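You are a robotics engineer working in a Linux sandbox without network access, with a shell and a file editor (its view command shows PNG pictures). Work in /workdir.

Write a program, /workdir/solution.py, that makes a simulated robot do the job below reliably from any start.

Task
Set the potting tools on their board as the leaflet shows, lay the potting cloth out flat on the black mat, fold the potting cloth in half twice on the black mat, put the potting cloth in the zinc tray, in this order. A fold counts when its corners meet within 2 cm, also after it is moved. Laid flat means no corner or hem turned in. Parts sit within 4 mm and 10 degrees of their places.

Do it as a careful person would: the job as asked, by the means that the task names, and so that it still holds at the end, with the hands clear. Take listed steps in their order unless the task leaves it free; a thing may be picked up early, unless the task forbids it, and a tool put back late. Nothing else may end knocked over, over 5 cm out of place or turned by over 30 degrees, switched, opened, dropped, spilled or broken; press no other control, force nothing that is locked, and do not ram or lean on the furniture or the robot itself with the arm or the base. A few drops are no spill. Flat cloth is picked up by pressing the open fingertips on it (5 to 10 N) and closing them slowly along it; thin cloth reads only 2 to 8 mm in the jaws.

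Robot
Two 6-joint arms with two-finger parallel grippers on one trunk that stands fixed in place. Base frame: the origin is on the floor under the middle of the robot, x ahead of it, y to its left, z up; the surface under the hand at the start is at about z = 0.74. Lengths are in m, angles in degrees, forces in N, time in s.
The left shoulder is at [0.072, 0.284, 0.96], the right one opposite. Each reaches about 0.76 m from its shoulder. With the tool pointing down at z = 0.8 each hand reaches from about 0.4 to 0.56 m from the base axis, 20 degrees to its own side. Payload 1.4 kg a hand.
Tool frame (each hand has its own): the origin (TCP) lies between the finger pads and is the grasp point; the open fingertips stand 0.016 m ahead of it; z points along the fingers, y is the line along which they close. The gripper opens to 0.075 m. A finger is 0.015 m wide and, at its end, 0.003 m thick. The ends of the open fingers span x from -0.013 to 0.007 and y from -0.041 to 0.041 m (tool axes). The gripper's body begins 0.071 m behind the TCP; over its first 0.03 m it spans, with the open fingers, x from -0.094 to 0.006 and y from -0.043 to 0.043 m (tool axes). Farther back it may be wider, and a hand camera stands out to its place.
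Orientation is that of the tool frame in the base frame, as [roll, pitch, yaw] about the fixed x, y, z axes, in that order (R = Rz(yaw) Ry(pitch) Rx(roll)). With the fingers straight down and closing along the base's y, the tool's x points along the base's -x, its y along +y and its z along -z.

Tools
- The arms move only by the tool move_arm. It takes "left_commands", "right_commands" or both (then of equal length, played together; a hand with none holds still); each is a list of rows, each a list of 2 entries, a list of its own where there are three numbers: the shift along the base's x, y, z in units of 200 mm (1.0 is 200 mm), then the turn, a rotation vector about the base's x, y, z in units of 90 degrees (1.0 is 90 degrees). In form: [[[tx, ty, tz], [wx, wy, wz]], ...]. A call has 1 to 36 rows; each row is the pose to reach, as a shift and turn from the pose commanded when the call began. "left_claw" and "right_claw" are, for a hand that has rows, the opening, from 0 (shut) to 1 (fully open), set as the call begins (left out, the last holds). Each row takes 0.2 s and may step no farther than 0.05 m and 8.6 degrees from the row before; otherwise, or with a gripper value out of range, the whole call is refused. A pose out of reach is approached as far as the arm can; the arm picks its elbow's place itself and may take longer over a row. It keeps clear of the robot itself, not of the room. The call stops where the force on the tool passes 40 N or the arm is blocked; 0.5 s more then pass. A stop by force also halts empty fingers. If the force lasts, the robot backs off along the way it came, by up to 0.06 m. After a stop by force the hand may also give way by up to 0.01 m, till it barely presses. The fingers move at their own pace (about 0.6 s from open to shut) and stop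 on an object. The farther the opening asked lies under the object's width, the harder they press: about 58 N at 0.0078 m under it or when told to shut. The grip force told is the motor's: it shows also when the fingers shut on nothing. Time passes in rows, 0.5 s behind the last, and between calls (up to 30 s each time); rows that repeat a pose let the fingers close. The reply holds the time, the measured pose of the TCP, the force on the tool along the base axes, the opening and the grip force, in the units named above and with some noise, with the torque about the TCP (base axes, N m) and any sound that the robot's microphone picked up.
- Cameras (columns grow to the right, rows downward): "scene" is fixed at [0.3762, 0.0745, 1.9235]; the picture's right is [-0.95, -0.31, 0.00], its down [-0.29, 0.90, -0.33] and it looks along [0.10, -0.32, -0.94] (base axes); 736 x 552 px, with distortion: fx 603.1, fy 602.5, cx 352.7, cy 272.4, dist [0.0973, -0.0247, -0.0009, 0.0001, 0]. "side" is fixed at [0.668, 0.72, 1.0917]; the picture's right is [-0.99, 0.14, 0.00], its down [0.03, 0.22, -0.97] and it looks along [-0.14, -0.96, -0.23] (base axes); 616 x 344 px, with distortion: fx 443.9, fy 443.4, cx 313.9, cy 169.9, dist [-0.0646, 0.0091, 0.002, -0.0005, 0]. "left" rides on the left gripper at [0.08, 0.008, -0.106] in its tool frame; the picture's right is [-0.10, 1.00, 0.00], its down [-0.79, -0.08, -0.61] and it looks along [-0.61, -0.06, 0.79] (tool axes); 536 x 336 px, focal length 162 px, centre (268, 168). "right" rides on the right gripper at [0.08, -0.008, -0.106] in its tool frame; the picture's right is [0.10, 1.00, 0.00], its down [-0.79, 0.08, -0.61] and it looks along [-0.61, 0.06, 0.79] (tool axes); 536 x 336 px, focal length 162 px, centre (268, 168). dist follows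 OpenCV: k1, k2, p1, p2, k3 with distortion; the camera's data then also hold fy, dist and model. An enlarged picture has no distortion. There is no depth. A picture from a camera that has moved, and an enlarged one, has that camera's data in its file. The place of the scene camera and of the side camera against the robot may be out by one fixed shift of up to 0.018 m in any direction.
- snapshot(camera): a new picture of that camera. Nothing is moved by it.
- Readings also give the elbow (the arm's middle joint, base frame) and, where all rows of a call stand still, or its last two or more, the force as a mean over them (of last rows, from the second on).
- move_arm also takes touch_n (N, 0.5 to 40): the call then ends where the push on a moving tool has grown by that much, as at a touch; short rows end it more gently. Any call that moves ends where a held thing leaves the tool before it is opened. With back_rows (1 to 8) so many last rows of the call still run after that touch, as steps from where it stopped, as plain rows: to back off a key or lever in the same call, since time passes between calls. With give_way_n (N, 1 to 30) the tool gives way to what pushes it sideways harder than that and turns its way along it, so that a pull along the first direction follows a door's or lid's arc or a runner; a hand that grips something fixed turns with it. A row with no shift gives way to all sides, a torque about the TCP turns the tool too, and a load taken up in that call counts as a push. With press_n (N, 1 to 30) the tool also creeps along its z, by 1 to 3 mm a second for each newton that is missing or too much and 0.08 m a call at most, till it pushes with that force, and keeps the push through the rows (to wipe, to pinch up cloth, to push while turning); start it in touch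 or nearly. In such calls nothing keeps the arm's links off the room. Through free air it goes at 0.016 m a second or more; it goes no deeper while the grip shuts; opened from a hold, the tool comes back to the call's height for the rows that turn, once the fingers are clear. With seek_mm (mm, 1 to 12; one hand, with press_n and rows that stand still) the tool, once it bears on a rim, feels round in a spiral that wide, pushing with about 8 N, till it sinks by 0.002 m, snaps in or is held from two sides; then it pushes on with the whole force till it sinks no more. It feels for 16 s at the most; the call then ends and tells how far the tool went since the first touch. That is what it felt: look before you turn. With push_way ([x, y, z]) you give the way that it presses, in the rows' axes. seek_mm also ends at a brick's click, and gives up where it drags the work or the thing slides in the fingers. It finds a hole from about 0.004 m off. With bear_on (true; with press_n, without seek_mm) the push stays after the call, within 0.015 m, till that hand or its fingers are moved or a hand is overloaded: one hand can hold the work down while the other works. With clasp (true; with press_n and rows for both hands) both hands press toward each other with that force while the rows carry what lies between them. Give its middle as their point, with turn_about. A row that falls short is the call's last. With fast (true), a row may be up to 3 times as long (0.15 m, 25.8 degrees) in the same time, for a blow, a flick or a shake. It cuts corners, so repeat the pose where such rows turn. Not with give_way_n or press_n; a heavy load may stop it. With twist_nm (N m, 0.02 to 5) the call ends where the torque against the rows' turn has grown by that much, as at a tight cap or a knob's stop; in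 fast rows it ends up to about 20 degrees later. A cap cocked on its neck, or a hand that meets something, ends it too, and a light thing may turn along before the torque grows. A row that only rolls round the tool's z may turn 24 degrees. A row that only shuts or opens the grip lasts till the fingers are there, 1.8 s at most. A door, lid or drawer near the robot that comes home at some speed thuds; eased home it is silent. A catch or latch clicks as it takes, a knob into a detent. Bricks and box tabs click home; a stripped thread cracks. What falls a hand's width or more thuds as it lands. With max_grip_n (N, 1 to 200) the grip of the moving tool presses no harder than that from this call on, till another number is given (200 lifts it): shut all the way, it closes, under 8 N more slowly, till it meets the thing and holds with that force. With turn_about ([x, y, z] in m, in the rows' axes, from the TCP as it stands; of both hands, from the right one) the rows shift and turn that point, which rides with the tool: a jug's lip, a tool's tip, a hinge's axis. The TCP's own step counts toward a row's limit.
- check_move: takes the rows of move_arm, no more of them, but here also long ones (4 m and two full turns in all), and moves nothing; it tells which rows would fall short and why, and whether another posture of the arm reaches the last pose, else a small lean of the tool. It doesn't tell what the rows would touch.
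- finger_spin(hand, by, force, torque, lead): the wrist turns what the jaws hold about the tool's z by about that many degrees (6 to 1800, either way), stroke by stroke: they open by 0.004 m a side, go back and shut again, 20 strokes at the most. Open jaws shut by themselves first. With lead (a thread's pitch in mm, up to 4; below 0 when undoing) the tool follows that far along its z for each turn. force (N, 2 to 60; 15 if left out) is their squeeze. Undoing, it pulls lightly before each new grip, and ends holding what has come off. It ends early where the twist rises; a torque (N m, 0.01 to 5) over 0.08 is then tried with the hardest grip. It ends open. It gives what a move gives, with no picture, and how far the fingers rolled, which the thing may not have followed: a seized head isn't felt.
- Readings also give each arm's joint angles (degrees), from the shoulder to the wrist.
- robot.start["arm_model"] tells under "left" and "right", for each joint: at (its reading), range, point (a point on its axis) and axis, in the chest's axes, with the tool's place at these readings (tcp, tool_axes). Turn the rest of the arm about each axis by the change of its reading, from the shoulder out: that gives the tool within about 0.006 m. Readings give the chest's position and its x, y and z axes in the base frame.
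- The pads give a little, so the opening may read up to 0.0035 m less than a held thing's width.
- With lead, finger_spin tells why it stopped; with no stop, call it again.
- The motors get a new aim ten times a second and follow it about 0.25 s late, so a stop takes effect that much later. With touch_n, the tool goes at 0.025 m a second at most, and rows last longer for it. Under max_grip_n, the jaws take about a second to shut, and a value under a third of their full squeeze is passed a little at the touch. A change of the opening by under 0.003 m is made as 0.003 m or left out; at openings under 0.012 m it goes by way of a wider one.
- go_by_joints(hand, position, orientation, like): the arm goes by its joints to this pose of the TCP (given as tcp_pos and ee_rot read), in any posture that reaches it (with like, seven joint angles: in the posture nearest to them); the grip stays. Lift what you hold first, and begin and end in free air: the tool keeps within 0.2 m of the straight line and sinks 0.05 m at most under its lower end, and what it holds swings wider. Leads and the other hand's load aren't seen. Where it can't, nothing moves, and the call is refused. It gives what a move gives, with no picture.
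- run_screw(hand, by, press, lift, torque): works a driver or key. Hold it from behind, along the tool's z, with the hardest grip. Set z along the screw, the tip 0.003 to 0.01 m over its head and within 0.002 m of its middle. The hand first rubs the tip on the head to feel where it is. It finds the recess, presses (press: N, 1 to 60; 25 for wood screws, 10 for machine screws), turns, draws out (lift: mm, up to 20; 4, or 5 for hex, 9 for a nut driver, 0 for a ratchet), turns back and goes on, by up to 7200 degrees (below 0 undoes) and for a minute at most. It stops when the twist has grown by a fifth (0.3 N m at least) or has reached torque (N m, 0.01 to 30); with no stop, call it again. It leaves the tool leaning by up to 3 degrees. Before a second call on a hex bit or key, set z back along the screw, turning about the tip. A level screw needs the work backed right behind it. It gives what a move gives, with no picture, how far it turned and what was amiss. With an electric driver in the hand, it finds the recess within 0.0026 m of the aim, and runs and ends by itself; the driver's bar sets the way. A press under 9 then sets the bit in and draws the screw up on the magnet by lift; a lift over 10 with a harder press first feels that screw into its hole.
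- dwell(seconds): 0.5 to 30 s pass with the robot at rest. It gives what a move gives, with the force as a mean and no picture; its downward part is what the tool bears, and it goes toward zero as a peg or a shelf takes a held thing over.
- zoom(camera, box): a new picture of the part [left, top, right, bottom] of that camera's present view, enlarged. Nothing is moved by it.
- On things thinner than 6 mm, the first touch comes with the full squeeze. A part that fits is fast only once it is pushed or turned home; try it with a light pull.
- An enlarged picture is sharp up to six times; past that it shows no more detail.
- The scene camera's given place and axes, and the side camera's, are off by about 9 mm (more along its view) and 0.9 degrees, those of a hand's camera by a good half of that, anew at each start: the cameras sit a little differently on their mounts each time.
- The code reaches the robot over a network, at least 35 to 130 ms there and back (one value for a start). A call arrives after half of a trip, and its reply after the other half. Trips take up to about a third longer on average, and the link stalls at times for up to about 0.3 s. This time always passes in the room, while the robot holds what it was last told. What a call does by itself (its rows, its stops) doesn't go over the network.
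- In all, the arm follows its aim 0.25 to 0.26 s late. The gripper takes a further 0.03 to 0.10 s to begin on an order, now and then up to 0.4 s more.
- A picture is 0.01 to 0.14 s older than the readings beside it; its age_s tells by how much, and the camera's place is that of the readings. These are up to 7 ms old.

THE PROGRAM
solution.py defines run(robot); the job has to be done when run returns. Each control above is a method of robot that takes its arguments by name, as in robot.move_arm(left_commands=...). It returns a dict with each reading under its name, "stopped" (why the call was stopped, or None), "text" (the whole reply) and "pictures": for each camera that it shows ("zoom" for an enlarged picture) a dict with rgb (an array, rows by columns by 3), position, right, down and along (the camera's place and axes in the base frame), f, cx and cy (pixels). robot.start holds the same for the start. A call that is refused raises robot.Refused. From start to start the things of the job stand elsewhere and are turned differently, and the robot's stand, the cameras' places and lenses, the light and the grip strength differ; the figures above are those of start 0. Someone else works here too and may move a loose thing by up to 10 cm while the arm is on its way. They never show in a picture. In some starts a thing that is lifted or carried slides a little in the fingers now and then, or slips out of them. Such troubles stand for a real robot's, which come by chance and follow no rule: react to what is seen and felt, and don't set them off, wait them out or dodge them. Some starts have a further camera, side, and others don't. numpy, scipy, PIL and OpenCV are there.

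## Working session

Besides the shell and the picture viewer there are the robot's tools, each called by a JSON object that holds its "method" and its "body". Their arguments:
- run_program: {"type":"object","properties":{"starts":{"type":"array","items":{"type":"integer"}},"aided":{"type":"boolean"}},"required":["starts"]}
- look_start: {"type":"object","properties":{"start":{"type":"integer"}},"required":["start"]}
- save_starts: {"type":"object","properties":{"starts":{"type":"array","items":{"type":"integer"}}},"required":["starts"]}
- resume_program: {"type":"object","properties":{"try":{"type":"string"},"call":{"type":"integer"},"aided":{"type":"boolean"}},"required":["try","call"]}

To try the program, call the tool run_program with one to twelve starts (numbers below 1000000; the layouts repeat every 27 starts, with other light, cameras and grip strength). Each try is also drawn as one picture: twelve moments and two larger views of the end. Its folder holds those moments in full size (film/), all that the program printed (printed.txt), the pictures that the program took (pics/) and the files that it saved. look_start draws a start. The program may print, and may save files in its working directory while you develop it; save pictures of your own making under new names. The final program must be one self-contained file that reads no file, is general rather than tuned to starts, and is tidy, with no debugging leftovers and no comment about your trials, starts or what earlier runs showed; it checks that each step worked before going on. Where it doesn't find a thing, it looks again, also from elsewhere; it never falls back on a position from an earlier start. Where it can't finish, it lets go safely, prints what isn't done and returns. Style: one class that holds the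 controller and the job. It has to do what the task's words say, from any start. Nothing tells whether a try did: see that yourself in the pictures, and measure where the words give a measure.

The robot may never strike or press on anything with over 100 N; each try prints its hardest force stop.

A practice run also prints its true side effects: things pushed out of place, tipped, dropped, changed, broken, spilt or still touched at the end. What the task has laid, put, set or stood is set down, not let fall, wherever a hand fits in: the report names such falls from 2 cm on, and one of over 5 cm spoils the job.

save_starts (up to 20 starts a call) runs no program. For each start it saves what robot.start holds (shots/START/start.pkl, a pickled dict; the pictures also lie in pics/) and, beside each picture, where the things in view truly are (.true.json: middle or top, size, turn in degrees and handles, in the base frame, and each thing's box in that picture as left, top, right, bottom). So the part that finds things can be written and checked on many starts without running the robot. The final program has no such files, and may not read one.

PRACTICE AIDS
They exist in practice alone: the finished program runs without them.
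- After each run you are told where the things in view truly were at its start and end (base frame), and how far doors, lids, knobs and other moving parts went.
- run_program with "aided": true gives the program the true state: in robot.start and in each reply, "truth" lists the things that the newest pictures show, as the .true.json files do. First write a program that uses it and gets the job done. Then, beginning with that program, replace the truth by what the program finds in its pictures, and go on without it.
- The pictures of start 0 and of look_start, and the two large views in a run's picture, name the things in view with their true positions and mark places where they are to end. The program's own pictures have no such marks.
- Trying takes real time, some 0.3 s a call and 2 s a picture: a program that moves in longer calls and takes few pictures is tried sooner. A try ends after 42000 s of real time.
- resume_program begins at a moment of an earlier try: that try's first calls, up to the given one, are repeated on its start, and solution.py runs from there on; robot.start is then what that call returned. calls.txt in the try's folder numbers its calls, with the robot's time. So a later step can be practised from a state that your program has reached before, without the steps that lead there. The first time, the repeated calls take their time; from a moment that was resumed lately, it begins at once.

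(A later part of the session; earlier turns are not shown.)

View /workdir/tmp/m.png

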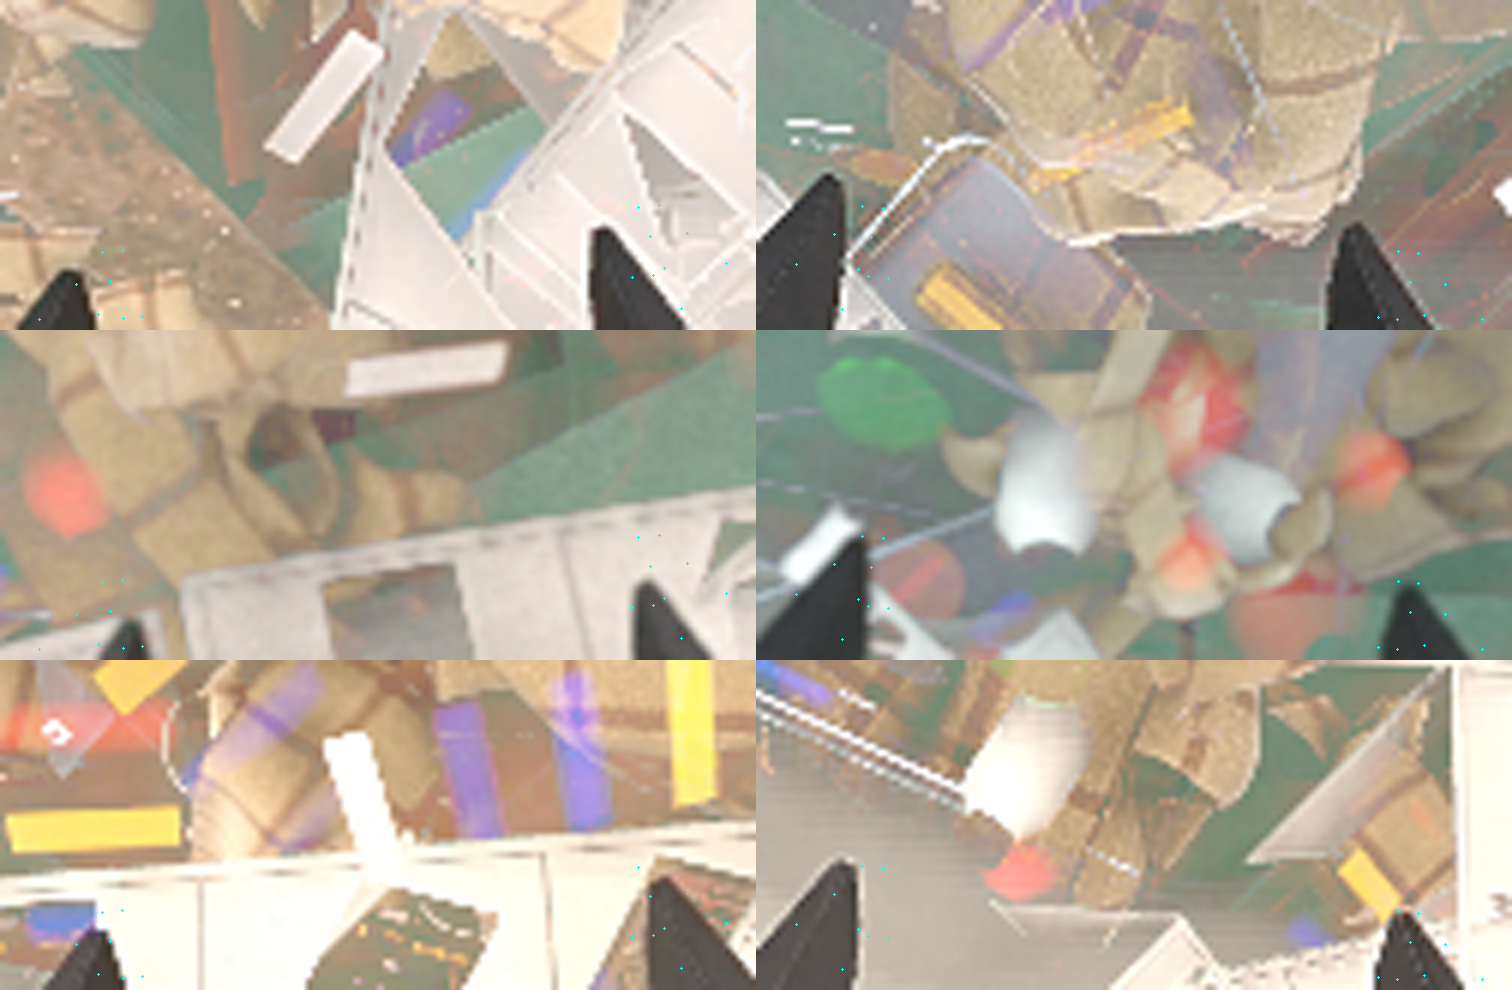

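```bash
cd /workdir; cat > t26.py <<'E'
exec(open('mock.py').read())
ims=[]
for f in ('runs/008_start8/pics/002_scene.png','runs/008_start6/pics/002_scene.png',glob.glob('runs/004_start0/pics/*scene.png')[-1]):
    c=load(f);develop(c,colour_gain(c.rgb));b,s=find_board(c);m,sm=find_mat(c);tr_,st=find_tray(c);print(f,s,sm,st,b[:3,3])
    im=c.rgb.copy();dots(im,project(c,apply(m,MAT_EDGES[0].points)));dots(im,project(c,apply(b,box_outline((0,0),BOARD_HALF,.004)[0])),(255,0,255));dots(im,project(c,apply(tr_,box_outline((0,0),TRAY_HALF,.004)[0])),(255,255,0))
    ims.append(cv2.resize(im,None,fx=.8,fy=.8))
save('tmp/m.png',np.hstack(ims))
E
python3 t26.py; cat runs/008_start8/dev.txt | head; tail -5 runs/008_start8/printed.txt
```

```text
runs/008_start8/pics/002_scene.png 0.8703451934270561 1.5373552782693878 1.9972325218841434 [0.1868 0.4967 0.7608]
runs/008_start6/pics/002_scene.png 1.437472753226757 1.4465893507003784 1.9963253155583516 [0.226  0.5568 0.7608]
runs/004_start0/pics/000_scene.png 1.9000000059604645 1.965720772743225 1.8377459934272338 [ 0.6851 -0.0263  0.7608]
survey 111 0.1837748344370861
miss [1.036 1.121 2.137 0.984 0.736 0.916 1.088 1.122 1.983 1.049 1.224 1.119 0.638 0.49  0.984 0.956 1.047 1.622]
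left 71 0.61 [-0.678  0.459  2.443] [-6.05  11.522 22.068]
left 69 0.73 [-0.332 -0.216  2.457] [-4.237  3.594 -2.188]
left 75 0.16 [0.155 0.782 1.841] [-10.056   9.881  -5.526]
left 68 0.65 [-1.911 -0.686  1.653] [-12.169   7.559  11.58 ]
left 78 0.16 [-2.402  0.219  2.108] [-11.647  17.485   6.608]
left 88 0.15 [-2.333 -0.414  1.209] [-18.667  13.857   5.563]
left 95 0.18 [-2.421 -0.365  1.54 ] [-14.369  17.181   5.984]
left 69 0.14 [-0.944  0.354  1.912] [-14.362  13.035   4.749]
```

View /workdir/tmp/m.png

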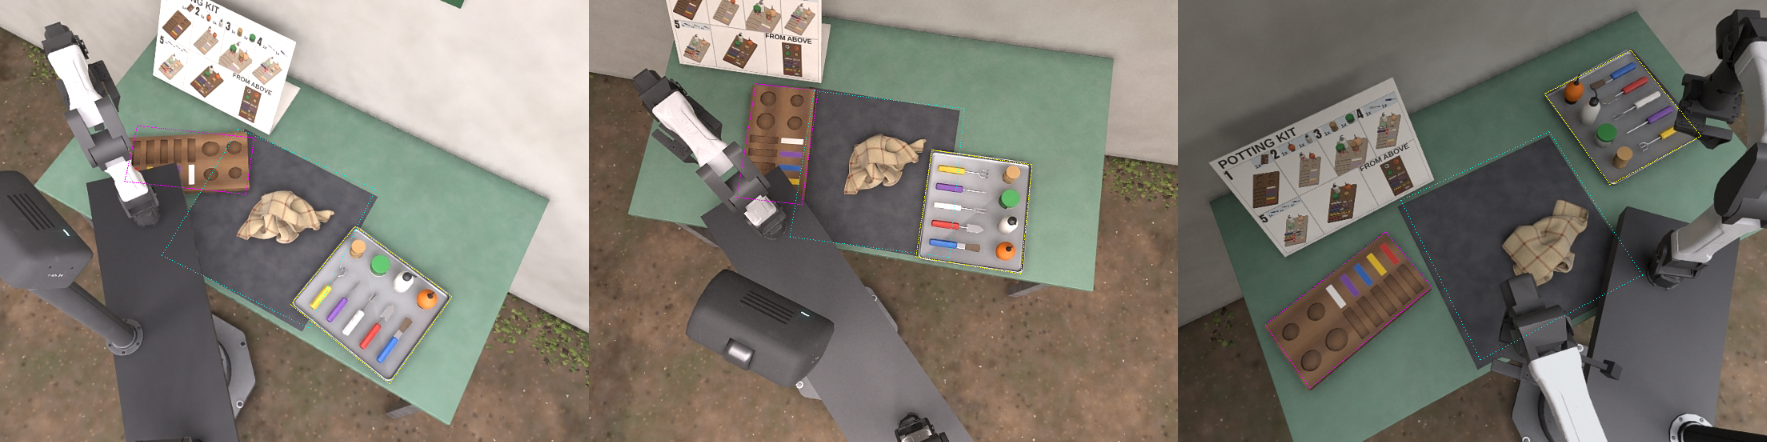

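```bash
cd /workdir; sed -n 1,150p src/p_cloth.py; cat exp/clib.py | head -70
```

```text
    # ------------------------------------------------------------ handling the cloth

    def zoom_on(self, name, points):
        """An enlarged picture that holds these points."""
        if name in HANDS:
            whole = NS(T=self.where(name) @ true_mount(name, self.errors[name]), **HAND_LENS)
        else:
            whole = moved_camera(self.scene, self.scene_pose)
        pixels, size = project(whole, points), 2 * whole.c + 1 if name in HANDS else whole.rgb.shape[1::-1]
        return self.picture(name, [*np.clip(pixels.min(0), 0, np.subtract(size, 30)), *np.clip(pixels.max(0), 30, size)])

    def look_at_cloth(self, name="scene", near=None, half=0.36):
        """The cloth as a camera shows it round the mat or round a place, or None."""
        grid = lift_to(plan_points(self.mat[:2, 3] if near is None else near, half), MAT_Z + 0.002)
        cam = self.zoom_on(name, grid[::len(grid) - 1, ::len(grid) - 1].reshape(-1, 3))
        hidden = cam.covered.astype(np.uint8)
        paint_hull(hidden, cam, apply(self.board, box_corners([0, 0, -0.01], [*BOARD_HALF + 0.003, 0.011])))
        for part in [s for parts in self.dev_things.values() for s in parts]:
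            paint_hull(hidden, cam, apply(part.T, box_corners([0, 0, 0], part.half + part.radius * np.array([1, 1, 0]))))
        pixels = project(cam, grid)
        tones, unknown = sample(cam.tones, pixels), (sample(hidden, pixels) > 0) | ~in_view(cam, pixels)
        unknown[[0, -1]] = unknown[:, [0, -1]] = True
        unknown |= apply(inverse(self.table_frame()), grid)[..., 0] < -MAT_HALF[0] - 0.012
        on_mat = (np.abs(apply(inverse(self.mat), grid)[..., :2]) < MAT_HALF).all(2)
        bare = on_mat & ~unknown & (tones[..., 0] - tones[..., 1] < 0.13)
        if bare.sum() > 2000:
            tones[..., :2] -= np.median(tones[bare], 0)[:2] - 0.02
        view = cloth_view(grid[0, 0, :2], tones, unknown, near)
        if view: view.rgb = sample(cam.rgb, pixels); view.tones = tones; view.unk = unknown  # DEV
        return view

    def pinch_options(self, hand, point, along, gap, play=0.2, moves=()):
        """Tool poses that set both fingertips on the mat, closing about along a heading, and can go on by these moves; and their costs."""
        options = [(off, hand_axes(along + off + side, lean)) for off in np.unique([-play, 0, play])
                   for side in (-math.pi / 2, math.pi / 2) for lean in np.radians(np.arange(-28, 41, 4))]
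        T = tip_poses(np.array([R for _, R in options]), lift_to(point, MAT_Z))
        slack, room = self.pose_quality(hand, T, gap, skip=("table", OTHER[hand]))
        for move in [pose(p=0.05 * UP), *moves]:
            slack = np.minimum(slack, self.angles_for(hand, move @ T)[1])
        return T, (3 * np.abs([off for off, _ in options]) + 4 * (1 + T[:, 2, 2]) + 4 * np.maximum(0.25 - slack, 0)
                   + 60 * np.maximum(0.025 - room, 0) + 50 * ((slack < 0.03) | (room < 0.006)))

    def pinch_pose(self, hand, point, along, gap, play=0.2):
        T, cost = self.pinch_options(hand, point, along, gap, play)
        return T[cost.argmin()], float(cost.min())

    def pinch_pair(self, points, along, gap, moves=()):
        """Poses for both hands to pinch at their points side by side, and their cost."""
        (A, a), (B, b) = (self.pinch_options(h, points[h], along, gap, 0.0, moves) for h in HANDS)
        i, k = np.nonzero(a[:, None] + b < 50)
        if not len(i):
            return None, math.inf
        apart = np.min([self.arms_apart({"left": move @ A[i], "right": move @ B[k]}, gap) for move in [np.eye(4), *moves]], 0)
        cost = a[i] + b[k] + 60 * np.maximum(0.025 - apart, 0) + 50 * (apart < 0.006)
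        return {"left": A[i[cost.argmin()]], "right": B[k[cost.argmin()]]}, float(cost.min())

    def work_jaws(self, hands, gap, rows=1, **options):
        """Sets the opening while the arms keep their aim."""
        call = {}
        for h in hands:
            call[h + "_commands"], call[h + "_claw"] = [[[0, 0, 0], [0, 0, 0]]] * rows, min(1.0, gap / FULL_GAP)
        self.reading = self.robot.move_arm(**call, **options)
        for h in hands:
            self.aim_lost[h] = bool(self.aim_lost[h] or self.reading["stopped"] or "press_n" in options)

    def push(self, hand, force):
        """Options of a move that keep the fingertips pressed straight down."""
        return {"press_n": force, "push_way": unit(give(hand, self.motor_angles(hand))[1]).tolist()}

    def touch_down(self, hand, T, gap, force):
        """Sets the open fingertips on the cloth and presses them on it."""
        self.follow({hand: [shifted(T, 0.012 * UP)]}, 0.03)
        self.settle(hand, shifted(T, 0.012 * UP), 0.0015, 2)
        self.follow({hand: [shifted(T, 0.001 * UP)]}, 0.008, free=False, still=0)
        self.trail = [self.tip(hand)]  # DEV
        q = self.angles_for(hand, shifted(T, -0.001 * UP))[0]
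        self.play({hand: [q + force * give(hand, q)[0]]})
        self.work_jaws([hand], gap, 2, **self.push(hand, force))
        self.trail.append(self.tip(hand))  # DEV

    def pinch(self, hand, T, gap, lift=0.025):
        """Presses the open fingertips on the cloth and shuts them slowly; tells whether they hold cloth."""
        self.touch_down(hand, T, gap, 7)
        for grip in (6, 25):
            self.work_jaws([hand], 0, max_grip_n=grip, **self.push(hand, 7))
            self.trail.append(self.tip(hand))  # DEV
        self.follow({hand: [shifted(self.where(hand), lift * UP)]}, 0.015)
        log('   pinch', hand, 'lean', round(np.degrees(np.arccos(-T[2, 2]))), self.gap(hand), np.round((np.array(self.trail + [self.tip(hand)]) - apply(T, FINGERTIP)) * 1e3).astype(int).tolist())  # DEV
        return self.holds_cloth(hand)

    def stroke(self, hand, T, by, gap, force=3):
        """Presses the fingertips on the cloth and draws it along the mat."""
        self.travel(hand, shifted(T, 0.05 * UP), gap, still=0)
        self.touch_down(hand, T, gap, force)
        self.play({hand: self.line(hand, shifted(self.where(hand), lift_to(by, 0.0)), 0.01)}, **self.push(hand, force))
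        self.trail.append(self.tip(hand))  # DEV
        self.follow({hand: [shifted(self.where(hand), 0.05 * UP)]}, 0.02, still=0)
        log('   stroke', hand, np.round(by * 1e3), np.round((np.array(self.trail + [self.tip(hand)]) - apply(T, FINGERTIP)) * 1e3).astype(int).tolist())  # DEV

    def holds_cloth(self, hand):
        return 0.001 < self.gap(hand) < 0.02

    def let_go(self, hands, gap=0.04):
        self.work_jaws(hands, gap)
        self.follow({h: [shifted(self.where(h), 0.07 * UP)] for h in hands}, 0.025, still=0)

    def stretch(self, longest):
        """Draws the hands apart until the cloth between them is taut; gives the length that it has between them."""
        poses = {h: self.where(h) for h in HANDS}
        span = self.tip("left") - self.tip("right")
        wanted = reached = norm(span)
        while wanted < longest and wanted - reached < 0.02 and all(map(self.holds_cloth, HANDS)):
            wanted += 0.03
            self.follow({h: [shifted(poses[h], SIDE[h] * unit(span) * (wanted - norm(span)) / 2)] for h in HANDS}, 0.02, free=False)
            reached = norm(self.tip("left") - self.tip("right"))
        log('   stretch %.3f -> %.3f %.3f' % (norm(span), wanted, reached), self.gap('left'), self.gap('right'))  # DEV
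        return reached - 0.6 * (wanted - reached)

    # ------------------------------------------------------------ laying the cloth down

    def ground_costs(self):
        """A map of how unfit each place round the mat is for the cloth, and one of the room that a hand has there."""
        grid = box_grid(self.mat[:2, 3], (0.6, 0.6), 0.01, MAT_Z + 0.008)
        parts = self.furniture()
        tall = [s for name, group in self.dev_things.items() for s in group if s.half[2] > 0.015]

        def away(solids, z=0.0):
            return np.min([distance_to(s, grid + z * UP) for s in solids] + [np.ones(len(grid))], 0)

        def within(distance, margin):
            return np.clip(1 - distance / margin, 0, 1)

        off_mat = distance_to(solid(self.mat, (*MAT_HALF, 0.1)), grid)
        platform = away([solid(pose(p=PLATFORM[0]), PLATFORM[1] + [0, 0, 0.1])])
        front = apply(inverse(self.table_frame()), grid)[:, 0] + MAT_HALF[0] + 0.012
        cost = (np.clip(off_mat / 0.015 + 0.5, 0, 1) + 8 * np.maximum(off_mat, 0) + 6 * within(away(parts["tray"]), 0.015)
                + 15 * within(away(parts["board"]), 0.02) + 15 * within(away(tall), 0.06) + 6 * within(platform, 0.02)
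                + 6 * within(away(parts["leaflet"], 0.03), 0.02) + 4 * within(front, 0.01))
        room = np.min([away(parts["tray"] + parts["board"]), away(tall) - 0.03, platform - 0.02, front + 0.01], 0)
        return NS(origin=grid[0, :2], cost=cost.reshape(121, 121), room=room.reshape(121, 121))

    def lay_options(self, hands, span, outline, drag):
        """Places to lay the cloth, best first. The hands end a span apart; outline(s) is the cloth's half width s behind them."""
        ground = self.ground_costs()

        behind, widths = np.array(outline).T
        s = np.linspace(behind[0], behind[-1], 13)
        shape = np.array([(-b, w * k) for b, w in zip(s, np.interp(s, behind, widths)) for k in np.linspace(-1, 1, 13)])
        trail = shape[-13:] - [drag, 0]
def draw_view(v,truth=None):
    im=np.ascontiguousarray(v.rgb[::-1]);H=im.shape[0]
    def px(p): q=(np.asarray(p)[:2]-v.origin)/PLAN_STEP;return int(q[0]),int(H-1-q[1])
    for c in v.corners:
        col=(0,255,0) if c.own>.5 else (255,128,0) if c.own>.1 else (0,128,255)
        for s in c.sides: cv2.line(im,px(c.tip),px(c.tip+.02*s),col,1)
    if truth is not None:
        for k,p in enumerate(truth): cv2.putText(im,str(k),px(p),0,.5,(0,255,255))
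    for p in getattr(v,'marks',[]): cv2.circle(im,px(p),3,(255,0,255),-1)
    return im[60:-60,60:-60]
def true_corners(j): return np.array(j.robot.truth['potting cloth']['own_corners'])
def top(j,label=''):
    if not hasattr(j,'backdrop'): j.backdrop=None
    v=j.look_at_cloth();t=j.robot.truth['potting cloth'];C=true_corners(j)
    frame(draw_view(v,C),'%s %.2f %.2f'%(label,t['lies_open'],v.share))
    log(label,'corners',np.round(C*1e3).astype(int).tolist(),t['lies_open'],t['top_z'],'t %.0f'%j.reading['clock'],'n',j.robot.n)
    return v,C
def side(j,label='',name='side',box=None):
    frame(j.picture(name,box).rgb,label)
    log(label,'corners',np.round(true_corners(j)*1e3).astype(int).tolist(),'tips',j.tip('left'),j.tip('right'),j.gap('left'),j.gap('right'))
def side_zoom(j,label,p,half=.08):
    c=camera_of(j.robot.snapshot(camera='side')['pictures']['side']);side(j,label,'side',box_round(c,box_corners(p,half),0))
def hem_pinch(j,h,tip,u,n,gap=.035,inset=.006,end=.009):
    for k in range(3):
        p=tip+u*(gap/2+end)+n*(inset+.003*k)
        T,c=j.pinch_pose(h,p,heading(u),gap,.1);ok=j.pinch(h,T,gap)
        log(h,'pinch cost %.1f'%c,'lean',round(np.degrees(np.arccos(-T[2,2]))),ok,j.gap(h),(j.pressed-apply(T,FINGERTIP))*1e3,(j.shut-apply(T,FINGERTIP))*1e3,(j.tip(h)-j.shut)*1e3)
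        frame(j.picture(h,[188,90,348,190]).rgb,'lift')
        if ok: return True
        j.work_jaws([h],gap)
def dev_hang(j):
    j.robot.snapshot(camera='left');log('   hang',np.round(true_corners(j)*1e3).astype(int).tolist(),j.tip('left'),j.tip('right'))
def dev_end(j): pass
def tray_things(j):
    T=j.robot.truth;d={}
    for n,t in T.items():
        if 'size' in t and any(k in n for k in ('bottle','blower','tub','spool')): d[n]=[solid(pose(p=t['centre']),(0,0,t['size'][2]/2),t['size'][0]/2)]
        elif 'mini' in n: d[n]=[solid(flat_pose(*t['centre'],math.radians(t['yaw'])),np.array(t['size'])/2)]
    return d
def keep_view(j,v,k):
    pickle.dump(dict(origin=v.origin,tones=v.tones.astype(np.float16),unk=v.unk,rgb=v.rgb,truth=j.robot.truth['potting cloth']),open('v_%s.pkl'%k,'wb'))
def times(j): log('real',{k:round(v) for k,v in j.robot.real.items()},'cpu %.0f'%time.process_time())
def near_view(j,p,label,half=.07):
    v=j.look_at_cloth('scene',np.asarray(p)[:2],half);frame(cv2.resize(v.rgb[::-1],None,fx=2,fy=2),label);return v
def nearest_hand(j,p,along,gap):
    o={h:j.pinch_pose(h,p[:2],along,gap) for h in HANDS};h=min(o,key=lambda h:o[h][1]+norm(p[:2]-SHOULDER[h][:2]));return h,o[h][0],o[h][1]
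def misfit(j):
    C=true_corners(j);d={(a,b):round(norm(C[a]-C[b])*1e3) for a,b in itertools.combinations(range(4),2)};return {k:v for k,v in d.items() if v<90}
def sidepic(j,label,p,half=.2):
    if 'side' in j.gains:
        c=camera_of(j.robot.snapshot(camera='side')['pictures']['side']);frame(cv2.resize(j.picture('side',box_round(c,box_corners(p,half),0)).rgb,None,fx=.8,fy=.8),label)
def crease_fold(j,pts,along,L,ends,way,gap=.035,drag=.04,swing=0):
    axes={}
    for h,p in pts.items():
        T,c=j.pinch_pose(h,p,along,gap,.05);log(h,'cost',c);j.travel(h,shifted(T,.06*UP),gap,still=0)
        ok=j.pinch(h,T,gap);axes[h]=T[:3,:3]
        if not ok: return
    j.carry({h:[np.r_[p,MAT_Z+L+.035]] for h,p in pts.items()},free=False)
    mid=np.r_[np.mean(list(pts.values()),0),MAT_Z+L/2];sidepic(j,'hang',mid);dev_hang(j)
    R=turn([0,0,swing])
    log('lay',j.carry({h:j.lay_route(ends[h],way,L,drag) for h in pts},{h:[R@axes[h]]*5 for h in pts},free=False));sidepic(j,'laid',mid);dev_hang(j)
    j.let_go(list(pts),gap);j.park();v,C=top(j,'fold');log(misfit(j));sidepic(j,'free',mid)
    return v,C
```

```bash
cd /workdir; python3 - <<'E'
import re
def sub(f,a,b):
    s=open(f).read();assert s.count(a)==1,(f,a,s.count(a));open(f,'w').write(s.replace(a,b))
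# --- vision
sub('src/b_vision.py','''    "white": ((-0.07, 0.14), (-0.15, 0.10), (5.05, 9.0), 0.05),
''','''    "white": ((-0.07, 0.14), (-0.15, 0.10), (5.05, 9.0), 0.05),
    "pale": ((-0.10, 0.18), (-0.22, 0.12), (4.5, 9.0), 0.06),
''')
sub('src/b_vision.py','''        before, after = sides(e.inside)
        score = before - after
        if e.outside:
            score = np.minimum(score, sides(e.outside)[1] * 1.3)
        score = score * in_view(cam, line[:, 6:-5]) * (1 - 0.25 * np.abs(offsets[6:-5]) / (reach + 3))
        profile = sample(cam.image, line)
''','''        profile = sample(cam.image, line)
        before, after = sides(e.inside)
        if e.outside:
            score = np.minimum(before - after, sides(e.outside)[1] * 1.3)
        else:
            score = stands_out(before, after, profile[:, 2:-9] - profile[:, 9:-2])
        score = score * in_view(cam, line[:, 6:-5]) * (1 - 0.25 * np.abs(offsets[6:-5]) / (reach + 3))
''')
sub('src/b_vision.py','''def trace(cam, T, edges, reach, hidden=None):
    """Looks for each outline point within reach pixels across the outline; gives model points, pixels and normals."""''','''def stands_out(inside, outside, step):
    """How well an outline shows: by its colour's likeness on both sides and the picture's step across it."""
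    step = np.linalg.norm(step, axis=-1)
    return inside * (1 - 0.4 * outside) * 1.2 * step / (step + 9)


def trace(cam, T, edges, reach, hidden=None):
    """Looks for each outline point within reach pixels across the outline; gives model points, pixels and normals."""''')
sub('src/b_vision.py','''            usable &= ~hidden(P, u)
''','''            usable &= sample(hidden, u[None])[0] == 0
''')
sub('src/b_vision.py','''    """The tags and the board's outline as this camera sees it: its foot on the near sides, its top on the far ones."""
    points, normals = box_outline((0, 0), BOARD_HALF, 0.006)
    near = ((apply(inverse(board), cam.T[:3, 3]) - points) * normals).sum(1) > 0
    return TAG_EDGES + [edge(points[~near], normals[~near], "wood", "table+mat")]
''','''    """The tags, and those of the board's top edges that this camera sees against the table."""
    points, normals = box_outline((0, 0), BOARD_HALF, 0.004)
    far = ((apply(inverse(board), cam.T[:3, 3]) - points) * normals).sum(1) < 0
    return TAG_EDGES + [edge(points[far], normals[far], "wood", "table+mat")]
''')
sub('src/b_vision.py','''    """The board is sought with its middle tag on blue, or else its tags on any of their colours."""
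    poses = [level_poses(places_of_colour(cam, colour, BOARD_Z, 0.01), np.radians(np.arange(0, 360, 6)))
             @ pose(p=[-TAG_X, -TAGS[colour], 0]) for colour in ("blue", "purple", "red")]
    poses = np.concatenate(poses)
    return best_match(cam, BOARD_PATTERN, poses, 0.012, 0.1, 12) if len(poses) else (None, 0.0)
''','''    """The board is sought with one of its tags on that tag's colour."""
    poses = [level_poses(places_of_colour(cam, colour, BOARD_Z, 0.01, beside), np.radians(np.arange(0, 360, 6)))
             @ pose(p=[-TAG_X, -TAGS[colour], 0]) for colour, beside in (("blue", None), ("purple", None), ("red", None), ("white", "wood"))]
    poses = np.concatenate(poses)
    return best_match(cam, BOARD_PATTERN, poses, 0.012, 0.1, 12) if len(poses) else (None, 0.0)
''')
sub('src/b_vision.py','''def places_of_colour(cam, colour, z, step, within=None):
    """Grid places on the level z, over the table's part of the room, where the colour shows."""
    middle, half = ((0.45, 0.0), (0.5, 1.05)) if within is None else within
    grid = box_grid(middle, half, step, z)
    return grid[sample(likeness(cam, colour), project(cam, grid)[None])[0] > 0.4]
''','''def places_of_colour(cam, colour, z, step, beside=None):
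    """Grid places on the level z, over the table's part of the room, where the colour shows, if need be beside another."""
    grid, image = box_grid((0.45, 0.0), (0.5, 1.05), step, z), likeness(cam, colour)
    if beside:
        image = image * (cv2.blur(likeness(cam, beside), (19, 19)) > 0.3)
    return grid[sample(image, project(cam, grid)[None])[0] > 0.4]
''')
# --- body
sub('src/c_body.py','''def friction_load(q):''','''# The corners of the open fingertips that a hand's camera sees farthest out.
TIP_CORNERS = np.array([[0.0062, s * (FULL_GAP / 2 + 0.0015), TIP - 0.0006] for s in (-1, 1)])


def fingertip_pixels(hand, pictures):
    """Where the open fingertips show in a hand's camera: they alone stay dark in all of its pictures."""
    brightest, found = np.max([p.rgb for p in pictures], 0).mean(2).astype(np.float32), []
    for x, y in project(NS(T=MOUNT[hand], **HAND_LENS), TIP_CORNERS).astype(int) - 20:
        patch = cv2.resize(brightest[y:y + 48, x:x + 40], None, fx=5, fy=5, interpolation=cv2.INTER_CUBIC)
        dark = np.percentile(patch, 6)
        light = np.maximum(cv2.dilate(patch, np.ones((17, 17), np.uint8)), dark + 50)
        labels = ndimage.label(patch < (dark + light) / 2)[0]
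        rows, columns = np.nonzero(labels == 1 + np.bincount(labels[-1], minlength=2)[1:].argmax())
        top = (columns[rows < rows.min() + 5].mean(), rows.min()) if len(rows) else (0, 0)
        found.append(np.add(top, 0.5) / 5 - 0.5 + [x, y])
    return np.array(found)


def friction_load(q):''')
# --- calibration
s=open('src/g_arms.py').read()
a=s.index('    def calibrate(self):')
s=s[:a]+'''    def calibrate(self):
        """Each hand looks at the table from several postures; that gives its arm's errors and the scene camera's."""
        views = {hand: [] for hand in HANDS}
        for hand in HANDS:
            for q in self.calibration_poses(hand, 9):
                self.play({hand: self.swing(hand, q)}, still=4, free=True)
                views[hand].append(self.picture(hand))
            self.park([hand])
            self.learn_friction(hand)
            self.gains[hand] = np.median([g for g in (colour_gain(cam.rgb) for cam in views[hand]) if g is not None], 0)
            for cam in views[hand]:
                cover(develop(cam, self.gains[hand]), cam.covered)
        tips = {hand: fingertip_pixels(hand, views[hand]) for hand in HANDS}
        for reaches in ((30, 20, 12, 7, 4, 2), (8, 4, 2)):
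            sightings = [self.sight_landmarks(hand, cam, reaches) for hand in HANDS for cam in views[hand]]
            misses = self.fit_arms(sightings, tips)
        self.sightings = sightings  # DEV
        return misses
'''
a=s.index('    def sight_landmarks');b=s.index('    def calibration_poses')
s=s[:a]+'''    def sight_landmarks(self, hand, cam, reaches):
        """Fits the pose of a hand's camera to the mat and the board."""
        T = true_pose(hand, self.errors[hand], cam.angles, cam.sense) @ true_mount(hand, self.errors[hand])

        def views(v):
            c = moved_camera(cam, nudged(T, v))
            return [(c, self.mat, MAT_EDGES, None), (c, self.board, lambda: board_edges(c, self.board), None)]

        fit = fit_outlines(views, np.repeat([0.06, 0.02], 3), reaches)
        return NS(hand=hand, angles=cam.angles, sense=cam.sense, covariance=fit.covariance, from_mat=inverse(self.mat) @ nudged(T, fit.v))

'''+s[b:]
a=s.index('    def fit_arms');b=s.index('    def learn_friction')
s=s[:a]+'''    def fit_arms(self, sightings, tips):
        """Fits both arms' errors and the place of the surveyed table to the hand cameras' poses and fingertip pixels."""
        size = len(ERROR_SPREAD)
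        spread = np.r_[ERROR_SPREAD, ERROR_SPREAD, 0.025, 0.025, 0.02]
        noise = np.diag([0.004 ** 2] * 3 + [0.001 ** 2] * 3)
        whiten = [np.linalg.inv(np.linalg.cholesky(s.covariance + noise)) for s in sightings]

        def misses(w):
            errors, mat = dict(zip(HANDS, (w * spread)[:-3].reshape(2, size))), slid(self.mat, (w * spread)[-3:])
            mounts = {h: true_mount(h, errors[h]) for h in HANDS}
            out = [(project(NS(T=mounts[h], **HAND_LENS), TIP_CORNERS) - tips[h]).ravel() / 0.3 for h in HANDS]
            for s, W in zip(sightings, whiten):
                model = true_pose(s.hand, errors[s.hand], s.angles, s.sense) @ mounts[s.hand]
                out.append(W @ pose_change(mat @ s.from_mat, model)[::-1].ravel())
            return np.concatenate([w] + [miss / (1 + miss @ miss / 40) ** 0.35 for miss in out])

        start = np.r_[self.errors["left"], self.errors["right"], 0, 0, 0] / spread
        result = optimize.least_squares(misses, start, method="lm", xtol=1e-4, ftol=1e-4)
        v = result.x * spread
        move = slid(self.mat, v[-3:]) @ inverse(self.mat)
        self.errors = dict(zip(HANDS, v[:-3].reshape(2, size)))
        self.scene_pose, self.mat, self.board, self.tray = (move @ T for T in (self.scene_pose, self.mat, self.board, self.tray))
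        self.tip_miss = result.fun[len(spread):len(spread) + 8] * 0.3  # DEV
        return np.linalg.norm(result.fun[len(spread) + 8:].reshape(-1, 6), axis=1)

'''+s[b:]
open('src/g_arms.py','w').write(s)
E
cat > t27.py <<'E'
exec(open('t24.py').read().split("if __name__")[0])
for s in (1,2,5,11,13,16,17,20,23,26):
    t0=time.time();j,m=go('runs/022_start%d'%s);t=layout(s);ck=pickle.load(open('runs/022_start%d/ck_41.pkl'%s,'rb'))
    print(s,np.round((j.mat[:2,3]-t['black mat']['top'][:2])*1e3),'max %.1f'%m.max(),np.round(j.tip_miss,1),*[(np.round(j.errors[h][22:]*1e3,1).tolist(),np.round(ck['errors'][h][22:]*1e3,1).tolist()) for h in HANDS],'%.0fs'%(time.time()-t0))
E
python3 t27.py; python3 t26.py
```

```text
1 [-4. -4.] max 3.1 [ 0.3  0.1 -0.1  0.  -2.4 -0.9  0.9 -0.9] ([1.0, 5.9, -0.2], [1.6, 5.2, -0.8]) ([-3.2, 2.1, -9.6], [-5.1, 6.0, -8.7]) 4s
2 [-6.  4.] max 3.1 [ 0.1  0.2 -0.  -0.2 -0.  -0.1 -0.   0.1] ([0.8, 2.5, -6.7], [0.5, 3.2, -7.9]) ([1.2, 0.1, -2.8], [1.0, 0.7, -1.3]) 4s
5 [6. 3.] max 2.8 [ 0.2 -0.  -0.2  0.1  0.  -0.   0.  -0.1] ([5.7, -1.3, -4.7], [6.0, -0.9, -7.1]) ([-2.0, -1.0, 3.3], [-2.7, -1.5, 0.4]) 4s
11 [-21.   1.] max 7.2 [ 0.1  0.1 -0.1 -0.1 -0.1  0.1  0.1 -0.1] ([7.5, -0.6, -1.6], [7.6, -0.4, -1.8]) ([-3.0, 0.3, 1.9], [-3.4, 1.6, 5.7]) 4s
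13 [ 2. -3.] max 2.6 [ 0.2  0.  -0.2 -0.1  0.1  0.1 -0.2 -0.1] ([-3.9, 1.0, 6.7], [-3.0, 1.3, 2.2]) ([-5.9, -4.2, 6.8], [-5.6, -3.2, 3.2]) 4s
16 [-0.  3.] max 2.8 [ 0.2  0.  -0.2 -0.   0.1  0.1 -0.2  0. ] ([4.2, -0.3, 0.7], [5.0, -0.1, -2.5]) ([0.8, 1.2, -0.1], [1.7, 1.6, -1.0]) 4s
17 [-14.   8.] max 6.3 [ 2.1  1.2 -0.8 -0.3  0.1  0.  -0.1 -0.1] ([-3.7, 1.2, 4.8], [-2.0, 0.6, 5.1]) ([-3.5, 1.9, 5.1], [-3.2, 1.9, 1.7]) 5s
20 [5. 4.] max 2.2 [ 0.3  0.2 -0.2 -0.1  0.1  0.1 -0.1 -0.1] ([6.3, -4.1, -3.7], [7.9, -3.5, -5.0]) ([6.6, 6.1, 3.6], [6.6, 6.3, 0.8]) 4s
23 [-9.  5.] max 3.8 [ 1.1  3.  -1.1 -0.6  0.   0.1  0.1 -0.2] ([3.1, -1.8, -1.8], [3.7, -0.5, 2.2]) ([1.5, 3.6, -9.3], [0.7, 3.6, -12.4]) 4s
26 [ 5. -5.] max 3.1 [ 0.3 -0.1 -0.3  0.3  2.7  2.7 -0.3 -0.7] ([-1.7, -3.6, -2.6], [0.5, -4.7, -3.6]) ([-0.2, 3.4, 8.0], [0.5, 2.0, 8.1]) 4s
runs/008_start8/pics/002_scene.png 1.0930633028037846 1.5373552782693878 1.9972325218841434 [0.1833 0.4887 0.7608]
runs/008_start6/pics/002_scene.png 1.437472753226757 1.4465893507003784 1.9963253155583516 [0.226  0.5568 0.7608]
runs/004_start0/pics/000_scene.png 1.9000000059604645 1.965720772743225 1.8377459934272338 [ 0.6851 -0.0263  0.7608]
```

```bash
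cd /workdir; cat > t25.py <<'E'
exec(open('mock.py').read())
ims=[]
for s,h in ((1,'right'),(17,'left'),(23,'left'),(26,'right')):
    cams=[load(f) for f in sorted(glob.glob('runs/022_start%d/pics/*_%s.png'%(s,h)))[1:10]]
    mx=np.max([c.rgb for c in cams],0);k=5;x0,y0=195,120
    im=cv2.resize(mx[y0:y0+60,x0:x0+146],None,fx=k,fy=k,interpolation=cv2.INTER_CUBIC)
    dots(im,(fingertip_pixels(h,cams)-[x0,y0]+.5)*k-.5,r=2)
    ims.append(im)
save('tmp/m.png',np.vstack([np.hstack(ims[:2]),np.hstack(ims[2:])]))
E
python3 t25.py
```

```text
(no output)
```

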